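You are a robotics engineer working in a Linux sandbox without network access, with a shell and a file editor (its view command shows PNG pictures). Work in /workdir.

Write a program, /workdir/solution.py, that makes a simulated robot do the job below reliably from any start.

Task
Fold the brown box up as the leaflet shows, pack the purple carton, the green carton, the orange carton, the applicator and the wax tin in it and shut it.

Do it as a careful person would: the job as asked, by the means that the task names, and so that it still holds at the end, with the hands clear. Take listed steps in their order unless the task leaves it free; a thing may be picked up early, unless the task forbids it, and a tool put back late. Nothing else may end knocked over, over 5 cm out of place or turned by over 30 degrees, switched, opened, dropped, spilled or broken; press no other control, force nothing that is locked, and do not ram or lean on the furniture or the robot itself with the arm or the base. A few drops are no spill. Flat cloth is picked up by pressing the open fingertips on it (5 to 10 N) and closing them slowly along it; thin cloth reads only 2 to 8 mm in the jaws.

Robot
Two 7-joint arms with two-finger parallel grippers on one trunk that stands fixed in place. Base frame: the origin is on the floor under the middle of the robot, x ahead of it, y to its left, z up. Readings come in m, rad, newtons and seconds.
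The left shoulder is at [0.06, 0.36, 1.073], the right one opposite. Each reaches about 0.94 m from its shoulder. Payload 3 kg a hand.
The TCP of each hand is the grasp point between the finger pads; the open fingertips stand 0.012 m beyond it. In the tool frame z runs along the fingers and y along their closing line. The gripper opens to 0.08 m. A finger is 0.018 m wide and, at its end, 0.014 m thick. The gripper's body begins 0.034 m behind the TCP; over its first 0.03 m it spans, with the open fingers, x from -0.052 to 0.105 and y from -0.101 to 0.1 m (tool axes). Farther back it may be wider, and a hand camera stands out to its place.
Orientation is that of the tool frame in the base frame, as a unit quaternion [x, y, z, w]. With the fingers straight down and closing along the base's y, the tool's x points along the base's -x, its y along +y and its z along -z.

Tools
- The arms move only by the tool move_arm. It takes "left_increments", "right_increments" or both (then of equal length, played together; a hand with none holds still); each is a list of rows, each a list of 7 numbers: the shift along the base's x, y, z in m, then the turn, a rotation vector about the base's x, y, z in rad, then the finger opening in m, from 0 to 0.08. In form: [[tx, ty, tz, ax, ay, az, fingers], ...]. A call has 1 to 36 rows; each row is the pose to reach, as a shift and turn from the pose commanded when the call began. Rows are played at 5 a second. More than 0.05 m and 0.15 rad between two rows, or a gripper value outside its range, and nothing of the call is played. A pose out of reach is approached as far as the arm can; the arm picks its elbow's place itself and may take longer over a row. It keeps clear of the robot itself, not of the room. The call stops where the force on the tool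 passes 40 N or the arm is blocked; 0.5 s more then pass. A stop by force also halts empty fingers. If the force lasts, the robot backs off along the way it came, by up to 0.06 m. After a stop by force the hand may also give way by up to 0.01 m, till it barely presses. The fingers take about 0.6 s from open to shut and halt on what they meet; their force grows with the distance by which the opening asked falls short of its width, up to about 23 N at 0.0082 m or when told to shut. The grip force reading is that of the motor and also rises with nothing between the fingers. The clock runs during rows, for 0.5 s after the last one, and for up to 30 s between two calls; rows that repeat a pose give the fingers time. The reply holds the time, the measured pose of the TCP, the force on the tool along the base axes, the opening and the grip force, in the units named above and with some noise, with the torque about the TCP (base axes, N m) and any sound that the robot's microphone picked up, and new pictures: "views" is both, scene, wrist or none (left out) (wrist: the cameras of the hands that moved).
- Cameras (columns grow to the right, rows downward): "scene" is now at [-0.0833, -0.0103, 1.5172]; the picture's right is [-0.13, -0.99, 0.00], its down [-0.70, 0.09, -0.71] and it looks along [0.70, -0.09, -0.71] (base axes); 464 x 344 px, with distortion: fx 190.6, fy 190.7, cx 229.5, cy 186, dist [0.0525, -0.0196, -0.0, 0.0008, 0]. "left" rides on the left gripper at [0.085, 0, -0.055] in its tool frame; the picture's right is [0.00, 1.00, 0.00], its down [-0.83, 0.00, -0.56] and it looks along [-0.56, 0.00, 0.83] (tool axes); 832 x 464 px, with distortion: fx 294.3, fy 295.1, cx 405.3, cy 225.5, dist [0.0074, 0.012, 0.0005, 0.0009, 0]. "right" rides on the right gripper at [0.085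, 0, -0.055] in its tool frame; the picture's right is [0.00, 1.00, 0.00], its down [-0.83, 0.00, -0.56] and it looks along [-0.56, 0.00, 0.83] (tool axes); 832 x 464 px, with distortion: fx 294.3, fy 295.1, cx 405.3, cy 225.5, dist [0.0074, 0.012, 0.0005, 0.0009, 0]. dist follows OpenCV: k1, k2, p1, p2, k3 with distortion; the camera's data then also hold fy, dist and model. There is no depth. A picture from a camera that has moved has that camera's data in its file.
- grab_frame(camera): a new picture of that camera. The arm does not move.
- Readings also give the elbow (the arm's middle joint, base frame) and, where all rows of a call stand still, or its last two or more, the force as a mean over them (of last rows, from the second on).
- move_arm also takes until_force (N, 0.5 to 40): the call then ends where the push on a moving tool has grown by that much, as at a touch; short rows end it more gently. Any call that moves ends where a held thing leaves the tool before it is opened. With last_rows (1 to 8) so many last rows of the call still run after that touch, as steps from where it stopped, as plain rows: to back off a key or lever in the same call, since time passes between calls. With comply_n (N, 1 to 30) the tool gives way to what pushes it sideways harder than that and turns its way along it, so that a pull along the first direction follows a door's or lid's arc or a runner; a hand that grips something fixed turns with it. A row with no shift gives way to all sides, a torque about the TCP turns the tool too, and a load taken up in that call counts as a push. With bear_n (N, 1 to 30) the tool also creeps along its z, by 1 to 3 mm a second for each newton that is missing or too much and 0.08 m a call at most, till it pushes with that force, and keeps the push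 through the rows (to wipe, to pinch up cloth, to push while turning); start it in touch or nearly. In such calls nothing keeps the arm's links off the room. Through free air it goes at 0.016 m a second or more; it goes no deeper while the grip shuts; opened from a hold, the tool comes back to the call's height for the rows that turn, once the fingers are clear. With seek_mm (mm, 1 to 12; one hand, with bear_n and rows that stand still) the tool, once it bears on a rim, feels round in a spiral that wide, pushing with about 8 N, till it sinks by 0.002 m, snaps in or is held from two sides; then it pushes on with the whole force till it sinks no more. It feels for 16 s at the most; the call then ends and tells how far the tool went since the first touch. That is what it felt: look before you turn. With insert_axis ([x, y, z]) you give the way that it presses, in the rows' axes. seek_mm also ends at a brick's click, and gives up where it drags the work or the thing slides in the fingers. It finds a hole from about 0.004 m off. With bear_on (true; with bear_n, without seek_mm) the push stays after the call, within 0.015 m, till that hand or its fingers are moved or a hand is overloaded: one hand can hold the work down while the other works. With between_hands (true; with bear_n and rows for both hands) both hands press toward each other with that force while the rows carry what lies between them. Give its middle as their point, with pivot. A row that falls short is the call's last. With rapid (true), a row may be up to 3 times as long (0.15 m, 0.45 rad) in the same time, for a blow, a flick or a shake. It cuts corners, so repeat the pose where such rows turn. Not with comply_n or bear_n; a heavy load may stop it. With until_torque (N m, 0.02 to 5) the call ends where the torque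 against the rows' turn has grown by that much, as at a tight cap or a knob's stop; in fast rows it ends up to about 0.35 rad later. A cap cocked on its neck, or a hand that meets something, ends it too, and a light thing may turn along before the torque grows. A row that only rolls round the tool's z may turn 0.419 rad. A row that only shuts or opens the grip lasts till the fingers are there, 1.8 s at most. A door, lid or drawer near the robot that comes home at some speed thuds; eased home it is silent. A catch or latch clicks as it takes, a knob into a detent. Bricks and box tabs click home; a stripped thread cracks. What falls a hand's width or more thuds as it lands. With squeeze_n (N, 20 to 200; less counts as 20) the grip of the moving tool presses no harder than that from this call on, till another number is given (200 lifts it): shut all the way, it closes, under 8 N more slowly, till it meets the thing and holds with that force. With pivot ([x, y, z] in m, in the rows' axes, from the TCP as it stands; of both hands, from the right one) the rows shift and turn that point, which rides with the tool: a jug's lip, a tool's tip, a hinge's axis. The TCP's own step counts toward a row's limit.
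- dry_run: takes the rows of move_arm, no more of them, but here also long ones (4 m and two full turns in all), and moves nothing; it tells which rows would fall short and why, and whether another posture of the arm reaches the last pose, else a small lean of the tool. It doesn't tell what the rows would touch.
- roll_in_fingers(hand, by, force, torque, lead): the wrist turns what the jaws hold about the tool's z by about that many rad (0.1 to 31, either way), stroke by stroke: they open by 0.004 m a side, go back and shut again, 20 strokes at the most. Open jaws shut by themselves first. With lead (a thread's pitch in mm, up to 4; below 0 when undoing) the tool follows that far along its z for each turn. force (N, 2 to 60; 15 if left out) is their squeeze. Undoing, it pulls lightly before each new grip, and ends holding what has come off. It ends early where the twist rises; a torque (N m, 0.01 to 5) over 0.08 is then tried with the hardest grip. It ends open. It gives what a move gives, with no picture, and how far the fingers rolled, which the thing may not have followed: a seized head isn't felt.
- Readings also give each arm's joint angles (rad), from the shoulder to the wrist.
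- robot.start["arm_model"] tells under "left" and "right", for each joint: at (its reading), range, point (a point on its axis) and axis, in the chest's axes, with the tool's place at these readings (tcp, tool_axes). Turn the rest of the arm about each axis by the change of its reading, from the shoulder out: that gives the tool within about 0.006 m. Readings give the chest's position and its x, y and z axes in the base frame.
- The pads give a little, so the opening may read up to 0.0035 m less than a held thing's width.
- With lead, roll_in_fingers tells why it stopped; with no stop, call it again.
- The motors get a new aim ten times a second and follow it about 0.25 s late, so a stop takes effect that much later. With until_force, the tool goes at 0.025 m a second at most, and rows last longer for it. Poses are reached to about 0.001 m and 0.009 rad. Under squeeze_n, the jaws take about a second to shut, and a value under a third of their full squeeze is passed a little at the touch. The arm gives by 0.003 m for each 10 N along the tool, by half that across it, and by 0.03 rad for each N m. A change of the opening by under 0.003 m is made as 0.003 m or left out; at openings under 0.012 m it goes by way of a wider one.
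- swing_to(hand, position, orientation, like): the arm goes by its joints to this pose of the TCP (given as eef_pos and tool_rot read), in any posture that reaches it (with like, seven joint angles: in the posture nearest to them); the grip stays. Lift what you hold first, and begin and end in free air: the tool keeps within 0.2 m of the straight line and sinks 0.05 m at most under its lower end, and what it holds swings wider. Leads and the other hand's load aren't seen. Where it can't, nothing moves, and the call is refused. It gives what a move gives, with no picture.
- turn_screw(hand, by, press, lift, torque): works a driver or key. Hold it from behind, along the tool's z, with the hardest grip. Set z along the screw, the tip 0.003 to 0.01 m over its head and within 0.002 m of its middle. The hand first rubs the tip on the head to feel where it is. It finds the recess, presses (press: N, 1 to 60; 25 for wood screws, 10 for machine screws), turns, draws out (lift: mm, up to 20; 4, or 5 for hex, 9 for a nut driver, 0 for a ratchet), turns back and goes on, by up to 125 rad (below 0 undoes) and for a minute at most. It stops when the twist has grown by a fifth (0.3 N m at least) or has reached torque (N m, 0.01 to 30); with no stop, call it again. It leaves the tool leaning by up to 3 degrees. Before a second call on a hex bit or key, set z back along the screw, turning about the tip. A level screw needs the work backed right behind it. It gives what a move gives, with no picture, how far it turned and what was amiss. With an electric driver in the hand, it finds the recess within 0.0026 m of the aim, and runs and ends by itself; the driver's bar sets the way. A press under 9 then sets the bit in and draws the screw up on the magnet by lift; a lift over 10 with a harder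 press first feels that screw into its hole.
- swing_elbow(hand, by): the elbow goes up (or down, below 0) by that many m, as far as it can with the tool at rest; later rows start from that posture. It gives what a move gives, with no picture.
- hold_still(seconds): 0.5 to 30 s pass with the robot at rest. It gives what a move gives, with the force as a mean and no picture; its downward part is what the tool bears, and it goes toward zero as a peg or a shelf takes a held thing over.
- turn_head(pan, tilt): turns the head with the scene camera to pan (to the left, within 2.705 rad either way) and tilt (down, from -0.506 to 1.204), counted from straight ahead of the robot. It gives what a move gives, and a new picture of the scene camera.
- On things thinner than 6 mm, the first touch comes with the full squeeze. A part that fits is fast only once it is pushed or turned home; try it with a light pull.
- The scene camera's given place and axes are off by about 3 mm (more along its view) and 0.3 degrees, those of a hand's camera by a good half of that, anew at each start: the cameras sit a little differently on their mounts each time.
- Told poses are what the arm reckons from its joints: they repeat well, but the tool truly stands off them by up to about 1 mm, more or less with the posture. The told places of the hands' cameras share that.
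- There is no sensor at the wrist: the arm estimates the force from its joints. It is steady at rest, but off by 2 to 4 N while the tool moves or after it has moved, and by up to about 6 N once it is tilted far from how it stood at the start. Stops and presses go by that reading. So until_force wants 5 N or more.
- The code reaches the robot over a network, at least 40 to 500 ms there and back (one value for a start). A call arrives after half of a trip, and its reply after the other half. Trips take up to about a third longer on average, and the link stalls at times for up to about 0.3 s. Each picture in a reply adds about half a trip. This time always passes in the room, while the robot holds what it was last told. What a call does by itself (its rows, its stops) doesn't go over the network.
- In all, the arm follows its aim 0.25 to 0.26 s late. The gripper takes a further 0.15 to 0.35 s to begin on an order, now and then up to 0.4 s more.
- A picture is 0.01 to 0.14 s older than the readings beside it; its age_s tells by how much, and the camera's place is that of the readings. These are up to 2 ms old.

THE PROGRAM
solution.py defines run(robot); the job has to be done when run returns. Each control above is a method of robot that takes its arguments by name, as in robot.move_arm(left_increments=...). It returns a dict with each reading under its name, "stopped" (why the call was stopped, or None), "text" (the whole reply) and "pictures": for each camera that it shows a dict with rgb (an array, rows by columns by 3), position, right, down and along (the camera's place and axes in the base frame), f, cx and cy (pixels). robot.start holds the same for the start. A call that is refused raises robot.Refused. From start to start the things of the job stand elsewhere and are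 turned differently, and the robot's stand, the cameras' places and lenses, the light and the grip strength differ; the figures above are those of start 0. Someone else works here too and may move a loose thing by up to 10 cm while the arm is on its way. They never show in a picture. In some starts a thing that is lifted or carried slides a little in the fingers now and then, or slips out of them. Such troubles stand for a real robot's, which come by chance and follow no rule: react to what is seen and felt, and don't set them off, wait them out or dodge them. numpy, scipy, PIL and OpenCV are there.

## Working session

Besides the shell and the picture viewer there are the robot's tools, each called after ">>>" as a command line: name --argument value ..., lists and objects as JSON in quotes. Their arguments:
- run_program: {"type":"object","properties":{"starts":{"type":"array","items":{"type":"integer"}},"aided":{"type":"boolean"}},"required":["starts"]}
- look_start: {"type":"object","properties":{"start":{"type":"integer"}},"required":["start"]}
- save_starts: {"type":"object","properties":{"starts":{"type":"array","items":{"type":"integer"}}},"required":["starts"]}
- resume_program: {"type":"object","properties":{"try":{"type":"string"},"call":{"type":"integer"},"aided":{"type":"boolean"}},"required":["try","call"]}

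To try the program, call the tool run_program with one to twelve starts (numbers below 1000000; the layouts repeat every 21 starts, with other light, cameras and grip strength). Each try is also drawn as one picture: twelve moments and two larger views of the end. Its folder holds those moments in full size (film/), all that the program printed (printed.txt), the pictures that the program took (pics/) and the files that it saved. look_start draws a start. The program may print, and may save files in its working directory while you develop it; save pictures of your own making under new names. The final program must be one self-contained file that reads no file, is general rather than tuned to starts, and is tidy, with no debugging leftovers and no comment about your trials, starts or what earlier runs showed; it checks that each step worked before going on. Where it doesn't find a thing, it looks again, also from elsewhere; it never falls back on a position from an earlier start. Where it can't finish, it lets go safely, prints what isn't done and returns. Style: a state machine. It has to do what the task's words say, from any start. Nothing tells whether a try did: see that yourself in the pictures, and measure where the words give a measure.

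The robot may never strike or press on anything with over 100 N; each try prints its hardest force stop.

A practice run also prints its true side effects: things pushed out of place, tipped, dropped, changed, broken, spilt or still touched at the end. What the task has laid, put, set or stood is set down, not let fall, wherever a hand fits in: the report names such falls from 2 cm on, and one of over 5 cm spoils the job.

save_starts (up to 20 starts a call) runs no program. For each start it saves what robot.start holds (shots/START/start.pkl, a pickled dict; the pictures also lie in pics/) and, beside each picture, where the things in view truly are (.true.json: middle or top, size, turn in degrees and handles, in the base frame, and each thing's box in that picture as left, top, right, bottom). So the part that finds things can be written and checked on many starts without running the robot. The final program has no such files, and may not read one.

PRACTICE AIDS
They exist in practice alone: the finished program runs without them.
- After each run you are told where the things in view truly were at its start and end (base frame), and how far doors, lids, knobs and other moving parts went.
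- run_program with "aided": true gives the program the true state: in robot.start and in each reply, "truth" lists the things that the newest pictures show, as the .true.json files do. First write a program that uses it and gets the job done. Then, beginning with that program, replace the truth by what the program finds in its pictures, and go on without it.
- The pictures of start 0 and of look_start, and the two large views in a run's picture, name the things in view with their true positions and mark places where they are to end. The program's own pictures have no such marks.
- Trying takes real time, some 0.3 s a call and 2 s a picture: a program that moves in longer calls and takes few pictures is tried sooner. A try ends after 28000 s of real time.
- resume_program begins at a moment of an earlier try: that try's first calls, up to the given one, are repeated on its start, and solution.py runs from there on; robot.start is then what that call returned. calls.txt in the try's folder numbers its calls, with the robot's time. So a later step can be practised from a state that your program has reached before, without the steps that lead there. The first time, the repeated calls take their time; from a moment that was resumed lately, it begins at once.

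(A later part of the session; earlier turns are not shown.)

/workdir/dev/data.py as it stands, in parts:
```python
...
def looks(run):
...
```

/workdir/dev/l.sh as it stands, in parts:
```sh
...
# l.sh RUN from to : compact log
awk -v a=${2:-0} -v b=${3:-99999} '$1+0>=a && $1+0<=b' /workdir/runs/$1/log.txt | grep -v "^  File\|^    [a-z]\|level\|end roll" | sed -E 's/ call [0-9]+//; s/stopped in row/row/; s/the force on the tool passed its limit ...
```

```bash
cd /workdir; awk '$1+0>=1815 && $1+0<=2130' runs/110_start105/log.txt | grep -v "parked\| box " | sed -E 's/ +/ /g; s/ carton//; s/\[[^]]*\] -> //; s/stopped in //' | cut -c1-100; echo ...; awk '$1+0>2130' runs/110_start105/log.txt | grep -E "pick|SETB|put" | sed -E 's/ +/ /g; s/ carton//; s/ pitch.*//' | cut -d' ' -f3- | uniq -c | tr -s ' ' | tr '\n' ';' | cut -c1-1300
```

```text
 1815 moved purple [0.684, -0.159, 0.756] -90.0 0
 1837 goods pur(0.686,-0.162,-89)E(2,-3,1,t0) ora(0.761,0.135,66)E(7,-2,-2,t0) app(0.706,0.161,67)E(
 1842 hover gre(0.811,0.114,64)
 1842 SETBACK the green is not where it was
 1870 goods pur(0.687,-0.162,-90)E(3,-3,0,t0) ora(0.761,0.135,66)E(7,-2,-2,t0) app(0.707,0.161,66)E(
 1876 hover gre(0.811,0.114,64)
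 1876 pick green left pitch 5 open 55 call 94
 1884 moved green [0.805, 0.113, 0.782] 64.0 0
 1885 moved green [0.805, 0.113, 0.793] 64.0 0
 1888 moved green [0.613, -0.016, 0.794] 91.0 12
 1892 moved green [0.613, -0.017, 0.753] 91.0 10
 1894 moved green [0.612, -0.017, 0.749] 91.0 0
 1906 goods gre(0.615,-0.020,-90)E(3,-3,-1,t0) ora(0.761,0.134,67)E(7,-3,-1,t0) app(0.706,0.161,66)E
 1913 hover gre(0.616,-0.019,-90)E(4,-2,-1,t0)
 1913 pick green right pitch 0 open 54 call 109
 1922 moved green [0.613, -0.018, 0.779] 91.0 0
 1923 moved green [0.613, -0.016, 0.823] 91.0 0
 1924 moved green [0.608, -0.062, 0.77] 91.0 41
 1924 STOP row 4 (right hand): the held thing left the tool; the commanded 
 1924 SETBACK the green slipped out
 1940 goods pur(0.686,-0.163,-90)E(2,-3,0,t0) gre(0.613,-0.062,-82)E(5,-0,7,t41) ora(0.761,0.135,66)
 1948 hover None
 1948 SETBACK the green is not where it was
 1964 goods pur(0.686,-0.163,90)E(2,-3,-0,t0) gre(0.614,-0.062,-83)E(6,-0,6,t41) ora(0.761,0.135,66)
 1975 hover ora(0.753,0.138,67)
 1975 pick orange left pitch 0 open 42 call 134
 1983 moved orange [0.748, 0.14, 0.784] 67.0 0
 1984 moved orange [0.749, 0.139, 0.795] 67.0 0
 1986 moved orange [0.709, 0.091, 0.759] 75.0 7
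 1986 STOP row 5 (left hand): the held thing left the tool; the commanded p
 1986 SETBACK the orange slipped out
 2001 goods pur(0.686,-0.163,90)E(2,-3,-0,t0) gre(0.614,-0.063,-81)E(6,-1,8,t41) ora(0.715,0.090,74)
 2012 hover ora(0.707,0.090,76)E(-2,-1,1,t7)
 2012 pick orange left pitch 0 open 40 call 150
 2020 moved orange [0.707, 0.091, 0.789] 75.0 7
 2021 moved orange [0.707, 0.091, 0.799] 75.0 7
 2023 moved orange [0.614, -0.016, 0.8] 90.0 7
 2026 moved green [0.609, -0.059, 0.749] 91.0 0
 2026 moved orange [0.614, -0.016, 0.767] 90.0 7
 2028 moved orange [0.613, -0.016, 0.799] 90.0 7
 2028 put failed orange
 2030 moved orange [0.558, -0.016, 0.799] 90.0 7
 2034 moved orange [0.558, -0.017, 0.754] 90.0 6
 2036 moved orange [0.558, -0.018, 0.75] 90.0 0
 2048 goods pur(0.686,-0.164,-89)E(2,-3,-0,t0) gre(0.614,-0.061,88)E(3,-2,-1,t0) ora(0.561,-0.021,-8
 2059 hover ora(0.557,-0.017,90)
 2059 pick orange left pitch 0 open 40 call 170
 2067 moved orange [0.556, -0.017, 0.78] 90.0 0
 2068 moved orange [0.557, -0.017, 0.795] 90.0 0
 2069 moved orange [0.613, -0.02, 0.796] 90.0 0
 2072 moved orange [0.614, -0.02, 0.768] 90.0 0
 2074 moved orange [0.613, -0.021, 0.794] 90.0 1
 2074 put failed orange
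 2076 moved orange [0.559, -0.021, 0.795] 90.0 1
 2080 moved orange [0.558, -0.022, 0.75] 90.0 0
 2094 goods pur(0.687,-0.165,-89)E(3,-4,0,t0) gre(0.615,-0.062,90)E(4,-2,1,t0) ora(0.561,-0.024,-90)
 2106 hover ora(0.557,-0.021,-89)
 2106 pick orange left pitch 0 open 40 call 190
 2113 moved orange [0.556, -0.021, 0.776] 90.0 0
 2114 moved orange [0.557, -0.021, 0.791] 90.0 0
 2116 moved orange [0.613, -0.021, 0.791] 90.0 0
 2118 moved orange [0.612, -0.021, 0.768] 90.0 0
 2119 moved orange [0.613, -0.02, 0.79] 90.0 0
 2119 put failed orange
 2122 moved orange [0.558, -0.02, 0.791] 90.0 0
 2125 moved orange [0.558, -0.02, 0.75] 90.0 0
...
 1 pick applicator left; 2 put failed applicator; 1 pick applicator left; 2 put failed applicator; 1 SETBACK the applicator is not where it was; 1 pick applicator left; 2 put failed applicator; 1 pick wax tin left; 3 put failed wax tin; 1 SETBACK no room to set the wax tin down; 1 pick wax tin left; 3 put failed wax tin; 1 SETBACK no room to set the wax tin down; 1 pick wax tin left; 3 put failed wax tin; 1 SETBACK no room to set the wax tin down; 1 pick wax tin left; 3 put failed wax tin; 1 SETBACK no room to set the wax tin down; 1 pick orange left; 1 SETBACK the fingers met something beside the orange; 1 pick orange left; 1 put failed orange; 1 SETBACK the orange is not where it was; 1 pick orange left; 1 put failed orange; 1 pick applicator left; 2 put failed applicator; 1 pick applicator left; 2 put failed applicator; 1 pick applicator left; 2 put failed applicator; 1 pick applicator right; 1 pick wax tin left; 2 put failed wax tin; 1 pick wax tin right; 1 pick orange left; 1 put failed orange; 8 SETBACK the green is not where it was; 1 pick orange left; 1 put failed orange;
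```

```bash
cd /workdir
awk '$1+0>3000' runs/110_start105/log.txt | grep -B1 "green carton is not" | grep hover | head -4; python3 - <<'E'
import sys; sys.path.insert(0,'dev'); import data
from PIL import Image
L=[l for l in data.looks('110_start105') if l['kind']=='good' and l['name']=='green carton']
pick=[l for l in L if abs(l['t']-1948)<2]+[L[-1]]
im=Image.new('RGB',(1120,312))
for k,l in enumerate(pick): print(l['t'],l['files']); im.paste(Image.open(l['files'][-1]).convert('RGB').resize((560,312)),(560*k,0))
im.save('tmp/a.png')
E
```

```text
 3105    hover gre(0.609,-0.062,-89)
 3134    hover gre(0.609,-0.062,-89)
 3161    hover None
 3191    hover gre(0.609,-0.061,-89)
1947.5 ['/workdir/runs/110_start105/pics/745_right.png']
3314.4 ['/workdir/runs/110_start105/pics/1325_left.png']
```

View /workdir/tmp/a.png

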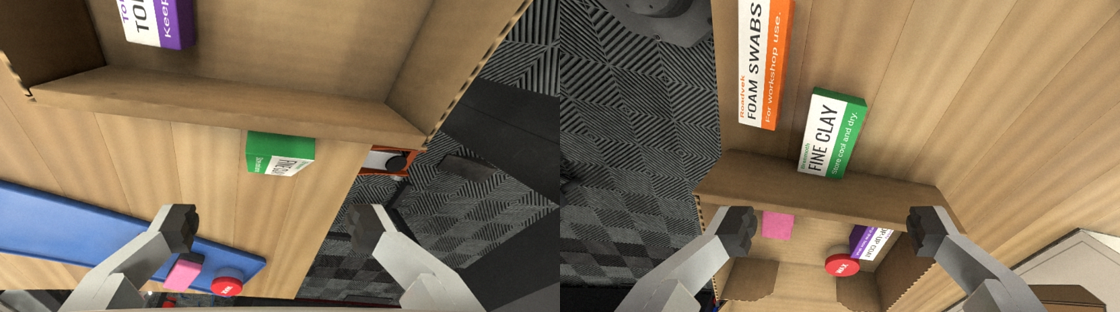

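```bash
cd /workdir && ls && cmp solution.py keep/final_v3.py && echo same_as_v3; wc -l src/*.py
```

```text
dev
keep
pics
runs
shots
solution.py
src
start0
tmp
same_as_v3
   246 src/a_geometry.py
   175 src/b_arms.py
   556 src/c_eyes.py
   581 src/d_hands.py
   165 src/e_pack.py
   251 src/f_job.py
   169 src/z_dev.py
  2143 total
```

```bash
cd /workdir && cat src/e_pack.py
```

```text
# ---------------------------------------------------------------------------- packing

PLACES = {'purple carton': (-52, -25), 'green carton': (48, 44), 'orange carton': (-2, -22),
          'applicator': (50, -34), 'wax tin': (-40, 50)}
RELAY = (20, -170)      # where the left hand passes goods on to the right one
Grasp = collections.namedtuple('Grasp', 'hand tip turn opening pitch height')


def hand_outline(opening):
    """Points on the underside of a hand, from its fingertips in the tool's axes."""
    points = [(x, y, 47) for x in (-24, 0, 24) for y in np.linspace(-103, 103, 37)]
    points += [(x, y, up) for x, up in ((-52, 57), (70, 62), (89, 62), (108, 62)) for y in (-17, 17)]
    points += [(x, s * (opening / 2 + y), up) for x in (-9, 9) for s in (-1, 1)
               for y, up in ((0, 0), (7, 0), (14, 0), (20, 24), (26, 32))]
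    return np.array(points) * [0.001, 0.001, -0.001]


def height_under(points, box, goods):
    """The height of the box's walls or of the goods under the points."""
    x, y, _ = np.moveaxis((points - box.origin) @ box.turn.as_matrix() * 1000, -1, 0)
    within, around = (np.abs(x) < 98) & (y > -81) & (y < 86), (np.abs(x) < 105) & (np.abs(y) < 95)
    heights = np.where(around & ~within, TABLE + 0.055, TABLE + CARD / 1000)
    for good in goods:
        local = (points - good.foot) @ turn_about(UP, good.yaw).as_matrix() * 1000
        over = (np.abs(local[..., :2]) < np.array(good.size[:2]) / 2 + 1.5).all(-1)
        heights = np.maximum(heights, over * (good.foot[2] + good.size[2] / 1000))
    return heights


def tray_rim(tray):
    """The four sides of the tray's rim, with a margin, as things to keep clear of."""
    corners = cv2.boxPoints(cv2.minAreaRect(np.float32(tray)))
    return [Good('rim', np.array([*(a + b) / 2, TABLE]), atand(*(b - a)[::-1]), (1000 * np.linalg.norm(b - a), 18, 10))
            for a, b in zip(corners, np.roll(corners, 1, 0))]


def plan_grasp(hand, good, box, others):
    """The plainest grasp across the good that is in reach and clear of the rest, or None.

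    The right hand grasps from straight above, as it must in the box. The left one may lean.
    """
    if hand == RIGHT and good.foot[1] > 0.07:
        return None
    leans, round_good = hand == LEFT, good.name == TIN
    if round_good:
        yaws = [(yaw, 0) for yaw in range(0, 360, 15)]
    else:
        skews = (0, -15, 15, -30, 30, -40, 40) if leans else (0,)
        yaws = [(good.yaw + end + skew, skew) for end in (0, 180) for skew in skews]
    options = []
    for yaw, skew in yaws:
        twist = abs(wrap(math.radians(yaw + 180) - WRIST_MIDDLE[hand]))
        options += [(pitch + 2 * abs(roll) + height + 0.6 * abs(skew) + 4 * twist, yaw, skew, pitch, roll, height)
                    for pitch in (range(0, 46, 5) if leans else [0])
                    for roll in (range(-15, 16, 3) if leans and not round_good else [0])
                    for height in range(9, good.size[2] - 4, 3) if twist < 2.6]
    for _, yaw, skew, pitch, roll, height in sorted(options):
        turn = (Rot.from_euler('ZY', [yaw, -pitch], degrees=True) * tool_turn(-UP, [1, 0, 0])
                * Rot.from_euler('x', roll, degrees=True))
        fingers, across = turn.apply(UP), turn_about(UP, yaw - skew).apply([0, 1, 0])
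        drift = (good.size[2] - height) * (fingers @ across) / -fingers[2]      # of the tips, once beside the good
        tip = good.foot + (UP * height + across * drift / 2 + fingers * 4 * sind(pitch)) / 1000
        opening = (good.size[1] + abs(drift)) / cosd(skew) + 18 * abs(tand(skew)) + 14
        if stretch(hand, tip, turn) < REACH + 0.002:
            points = tip + turn.apply(np.vstack([hand_outline(opening), hand_outline(good.size[1])]))
            if (points[:, 2] - np.maximum(height_under(points, box, others), good.foot[2])).min() > 0.002:
                return Grasp(hand, tip, turn, min(opening, 80), pitch, tip[2] - good.foot[2])
    return None


def plan_place(good, grasp, box, packed):
    """The free spot in the box nearest to the good's own place; if none is free, one on top of others."""
    length, width, height = good.size
    turn = tool_turn(-UP, box.way(0, 1, 0))
    spots = np.array(PLACES[good.name]) + np.mgrid[-120:121:3, -90:91:2].reshape(2, -1).T
    spots = spots[(np.abs(spots - [0, 4]) < [88 - width / 2, 80 - length / 2]).all(1)]     # leaves the flap room
    feet = box.origin + box.turn.apply(np.column_stack([spots, np.zeros(len(spots))])) / 1000
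    sole = np.mgrid[-0.5:0.5:5j, -0.5:0.5:9j, 0:1].reshape(3, -1).T * [width, length, 0] / 1000
    under = height_under(feet[:, None] + box.turn.apply(sole), box, packed)
    feet[:, 2] = under.max(1)
    hand = feet[:, None] + UP * grasp.height + turn.apply(hand_outline(width + 6))
    borne = (under > feet[:, 2:] - 0.003).mean(1)
    clear = (hand[..., 2] - height_under(hand, box, packed)).min(1) > 0
    cost = (np.linalg.norm(spots - PLACES[good.name], axis=1) + 300 * (feet[:, 2] > TABLE + 0.005) + 500 * (1 - borne)
            + 1000 * ~clear + 2000 * (feet[:, 2] + height / 1000 > TABLE + 0.052))
    return feet[np.argmin(cost)], turn


class Packer:
    """Picks goods up and sets them down."""

    def __init__(self, arms, eyes):
        self.arms, self.eyes = arms, eyes

    def approach(self, good, grasp, box, others):
        """Looks at the good from close by. Gives it with the grasp for where it lies now."""
        hand = grasp.hand
        self.arms.park(OTHER[hand])
        for _ in range(3):
            self.arms.travel(hand, grasp.tip - grasp.turn.apply(UP * 0.07), grasp.turn, 80)
            seen = self.eyes.find_good(good.name, [self.eyes.view(hand)], box, good.foot)
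            grasp = seen and plan_grasp(hand, seen, box, others)
            if not grasp:
                break
            if np.linalg.norm(seen.foot - good.foot) < 0.012:
                return seen, grasp
            good = seen
        raise Setback(f'the {good.name} is not where it was')

    def pick(self, good, grasp):
        arms, hand, back = self.arms, grasp.hand, -grasp.turn.apply(UP)
        arms.must(hand, *[(grasp.tip + back * 0.045, grasp.turn, grasp.opening)] * 3)
        if not arms.move(hand, (grasp.tip, grasp.turn), step=0.004, until_force=10):
            raise Setback(f'the fingers met something beside the {good.name}')
        arms.set_jaws(hand, 0)
        if not 0.5 * good.size[1] < arms.gap(hand) < good.size[1] + 8:
            raise Setback(f'the {good.name} is not between the fingers')
        self.carry(good, hand, (grasp.tip + back * 0.03, grasp.turn), step=0.01)

    def carry(self, good, hand, *waypoints, **options):
        """Moves with the good, and on if it slides in the fingers. Tells whether it arrived."""
        for _ in range(3):
            arrived = self.arms.move(hand, *waypoints, laden=True, **options)
            if self.arms.gap(hand) < 0.4 * good.size[1]:
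                raise Setback(f'the {good.name} slipped out')
            if arrived:
                return True
            waypoints = waypoints[-1:]
        return False

    def put(self, good, grasp, foot, turn, over, room=12, slack=0.012):
        """Carries the good so high over the table and lowers it until it touches down.

        If that is more than the slack too early, the good stays in the hand. Tells whether it was set down.
        """
        arms, hand, tip = self.arms, grasp.hand, foot + UP * grasp.height
        here, here_turn = arms.aim[hand]
        height = max(TABLE + over + grasp.height, here[2])
        if not (self.carry(good, hand, (np.array([*here[:2], height]), here_turn))
                and self.carry(good, hand, (np.array([*tip[:2], height]), turn), step=0.03)):
            return False
        arms.move(hand, (tip - UP * 0.003, turn), step=0.003, laden=True, until_force=7)
        if arms.gap(hand) > 0.4 * good.size[1] and arms.tip(hand)[2] > tip[2] + slack:
            self.carry(good, hand, (np.array([*tip[:2], height]), turn), step=0.02)
            return False
        tip = arms.tip(hand)
        arms.must(hand, *[(tip, turn, good.size[1] + room)] * 4, (tip - turn.apply(UP * 0.03), turn),
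                  (tip + UP * 0.11, turn), step=0.02)
        return True

    def pack(self, good, grasp, box, others):
        """The right hand puts the good in the box, the left one where the right can take it."""
        good, grasp = self.approach(good, grasp, box, others)
        self.pick(good, grasp)
        if grasp.hand == RIGHT and self.put(good, grasp, *plan_place(good, grasp, box, others), 0.074, 6):
            return
        ahead = -1 if grasp.hand == LEFT and grasp.pitch <= 10 else 1
        turn = tool_turn(box.way(0, ahead * sind(grasp.pitch), -cosd(grasp.pitch)), box.way(0, ahead, 0))
        for x in (0, 55, -55):
            if self.put(good, grasp, box.point(RELAY[0] + x, RELAY[1], 0), turn, 0.045):
                return
        self.put(good, grasp, grasp.tip - UP * grasp.height, grasp.turn, 0.045, slack=0.05)
        raise Setback(f'no room to set the {good.name} down')
```

```bash
cd /workdir && cat src/f_job.py
```

```text
# ---------------------------------------------------------------------------- the job

class State(enum.Enum):
    SURVEY = 'find the blank'
    SIDES = 'fold the sides up'
    EARS = 'fold the ears in'
    INNER = 'raise the inner wall'
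    FRONT = 'raise the front wall'
    LOCK = 'lock the front wall with its tabs'
    FLAP = "fold the lid's flap"
    WINGS = "fold the lid's wings"
    BACK = 'raise the back wall'
    PACK = 'pack the goods'
    SHUT = 'shut the lid'
    DONE = 'done'


class Job:
    """The state machine. Each state's method makes at most one move and gives the next state.

    After each move the box is looked at, and the state judges the outcome from what is seen.
    """

    VISITS = {State.SURVEY: 4, State.SIDES: 50, State.EARS: 20, State.INNER: 40, State.FRONT: 12, State.LOCK: 10,
              State.FLAP: 40, State.WINGS: 40, State.BACK: 16, State.PACK: 40, State.SHUT: 10}

    def __init__(self, robot):
        self.arms = Arms(robot)
        self.hands = Hands(self.arms)
        self.eyes = Eyes(self.arms)
        self.packer = Packer(self.arms, self.eyes)
        self.state = State.SURVEY
        self.box = None
        self.due = None         # the look that the last move calls for
        self.strokes = collections.Counter()    # how often each choice of strokes has come up for a panel
        self.grasps = collections.Counter()     # how often each good has been reached for
        self.packed = []        # the goods that were last seen in the box
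        self.pressed = False    # whether the lid has been pressed home since it was last swung

    def run(self):
        visits, trouble = collections.Counter(), ''
        while self.state is not State.DONE and visits[self.state] < self.VISITS[self.state]:
            visits[self.state] += 1
            try:
                if trouble:
                    trouble = ''
                    self.withdraw()
                if self.due:
                    self.box, self.due = self.eyes.look(self.box, *self.due), None
                self.state = getattr(self, self.state.name.lower())()
            except Setback as setback:
                trouble = f' ({setback})'
        self.withdraw()
        if self.state is not State.DONE:
            left = list(State)[list(State).index(self.state):-1]
            print(f'Could not {self.state.value}{trouble}. Not done: ' + '; '.join(state.value for state in left) + '.')

    def withdraw(self):
        """Lets go and parks both hands, as far as they can."""
        for step in (self.hands.retreat, lambda: self.arms.park(LEFT), lambda: self.arms.park(RIGHT)):
            with contextlib.suppress(Setback):
                step()

    def expect(self, focus, *moved):
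        """Notes which panels the coming move will fold, and the Y at which to look afterwards."""
        self.due = focus, moved

    def fold_of(self, name):
        return self.box.folds[name]

    # ---- keeping the box where the hands can work on it

    def workplace(self, front, rear):
        """The place by the table's edge with that many mm free towards the tray and the towel."""
        room = self.eyes.room
        x = room.edge + (0.11 if room.edge < 0.545 else 0.10)
        tray, towel = (p[np.abs(p[:, 0] - x) < 0.11, 1] for p in (room.tray, room.towel))
        y = max(-0.19, towel.max(initial=-1) + rear / 1000)
        return Box(x, min(y, tray.min(initial=1) - front / 1000), math.pi, self.box.folds)

    def bring_to(self, goal, focus, inward=25, sideways=20, askew=6):
        """Carries the box to the goal if it has strayed too far. Tells whether it did."""
        off = goal.local(self.box.origin)
        if abs(off[0]) < inward and abs(off[1]) < sideways and abs(math.degrees(wrap(self.box.yaw - goal.yaw))) < askew:
            return False
        self.expect(focus)
        self.hands.carry(self.box, goal)
        self.box = goal
        return True

    def bend_on(self, name, focus, most):
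        """The next stroke on a panel, chosen by how far it stands up. If one fails, another gets its turn."""
        crease, hands = Crease(self.box, name, most=most, table_edge=self.eyes.room.edge), self.hands
        if crease.overhangs and crease.fold < 28:
            strokes = hands.bend,
        else:
            strokes = next(strokes for below, *strokes in (
                (FLAT, hands.pry), (11, hands.pry, hands.bend), (20, hands.bend, hands.bend, hands.pry),
                (28, hands.bend, hands.bend, hands.turn_up), (60, hands.turn_up, hands.bend), (180, hands.overfold))
                if crease.fold < below)
        tried = self.strokes[(name, *strokes)]
        self.strokes[(name, *strokes)] += 1
        self.expect(focus, name)
        strokes[tried % len(strokes)](crease)

    def fold_held(self, move, name, most):
        """One hand holds the sheet down while the other makes the move."""
        hold = HOLDS[name]
        worker = OTHER[hold.hand]
        self.expect(0, name)
        self.arms.park(worker)
        self.hands.press_sheet(self.box, hold)
        move(worker, self.box, name, most)
        self.arms.park(worker)
        self.hands.stop_pressing(hold.hand)

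    # ---- the states

    def survey(self):
        self.box = self.eyes.survey()
        self.expect(0)
        return State.SIDES

    def sides(self):
        if self.fold_of('near side') > 52 and self.bring_to(self.workplace(230, 385), 0):
            return State.SIDES
        for side in SIDES:
            if self.fold_of(side) < 19:
                self.bend_on(side, 0, 66)
            elif self.fold_of(side) < 79:
                self.fold_held(self.hands.push_side, side, 147)
            else:
                continue
            return State.SIDES
        return State.EARS

    def ears(self):
        for ear in BACK_EARS + FRONT_EARS:
            least, most = (40, 105) if ear in BACK_EARS else (72, 138)
            if self.fold_of(ear) < least:
                if not self.bring_to(self.workplace(230, 385), 0, 12, 12, 4):
                    self.fold_held(self.hands.sweep_ear, ear, most)
                return State.EARS
        return State.INNER

    def inner(self):
        if Crease(self.box, 'ridge').fold >= 50:
            return State.FRONT
        if not self.bring_to(self.workplace(230, 385), -70):
            self.bend_on('ridge', -70, 130)
        return State.INNER

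    def front(self):
        if self.fold_of('front') > 20:
            self.arms.clicked = False
            return State.LOCK
        if not self.bring_to(self.workplace(200, 385), -70, 12, 12, 4):
            self.expect(-70, 'front', 'ridge')
            self.hands.press_back_ears(self.box)
            self.hands.pull_front(self.box)
            self.hands.stop_pressing(RIGHT)
        return State.FRONT

    def lock(self):
        """The wall is locked once its tabs have clicked and its ridge is felt at the right height."""
        wall = ['front', 'ridge', 'inner']
        self.expect(-70, *wall, *BACK_EARS)
        if not self.arms.clicked:
            self.hands.roll_front(self.box)
            self.box.folds.update(dict.fromkeys([*wall, *SIDES, *FRONT_EARS], 90.0))
        elif 52.5 < self.hands.press_ridge(self.box) < 57.5:
            self.box.folds.update(dict.fromkeys(wall, 90.0))
            self.expect(150)
            return State.FLAP
        else:
            self.arms.clicked = False
        return State.LOCK

    def flap(self):
        if self.fold_of('flap') >= 99:
            return State.WINGS
        if not self.bring_to(self.workplace(130, 460), 220):
            self.bend_on('flap', 220, 178)
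        return State.FLAP

    def wings(self):
        for wing in WINGS:
            if self.fold_of(wing) < 48:
                if not self.bring_to(self.workplace(130, 460), 220, 20, 50):
                    self.bend_on(wing, 220, 93)
                return State.WINGS
        return State.BACK

    def back(self):
        slope = self.fold_of('back') + self.fold_of('lid')
        if slope > 24:
            self.expect(-50)
            return State.PACK
        if self.bring_to(self.workplace(215, 350), 150, 12, 12, 4):
            return State.BACK
        lacking = [ear for ear in BACK_EARS if self.fold_of(ear) < 76]
        self.expect(100, *lacking or ['back', 'lid'])
        self.arms.park(RIGHT)
        self.hands.grip_near_side(self.box, -30, 18)
        for ear in lacking:
            self.hands.tuck_ear(self.box, ear)
        if not lacking and slope < 9:
            self.hands.lift_lid(self.box)
        elif not lacking:
            self.hands.raise_back(self.box)
        self.hands.release_near_side()
        return State.BACK

    def pack(self):
        self.expect(-50)
        goods = self.eyes.find_goods(self.box, self.packed)
        self.packed = [good for good in goods if self.box.holds(good.foot)]
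        loose = [good for good in goods if not self.box.holds(good.foot)]
        if not loose:
            self.expect(100)
            return State.SHUT
        loose.sort(key=lambda good: self.grasps[good.name] // 4)    # as listed, unless one keeps failing
        for good in loose:
            others = [other for other in goods if other is not good] + tray_rim(self.eyes.room.tray)
            grasp = plan_grasp(RIGHT, good, self.box, others) or plan_grasp(LEFT, good, self.box, others)
            if grasp:
                self.grasps[good.name] += 1
                self.packer.pack(good, grasp, self.box, others)
                return State.PACK
        raise Setback(f'the {loose[0].name} is out of reach')

    def shut(self):
        gape = 180 - self.fold_of('back') - self.fold_of('lid')
        self.expect(0, 'back', 'lid')
        if gape < 6 and self.pressed:
            return State.DONE
        self.pressed = False
        if gape < 25:
            self.pressed = self.hands.press_lid(self.box) < 55.2
            self.box.folds.update(back=90.0, lid=90.0 if self.pressed else 75.0)
        elif (slope := self.hands.shut_lid(self.box)) > 160:
            self.box.folds.update(dict.fromkeys(['back', *WINGS, *BACK_EARS], 90.0), lid=slope - 90)
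        else:
            self.box.folds.update(back=60.0, lid=25.0)
        return State.SHUT


def run(robot):
    Job(robot).run()
```

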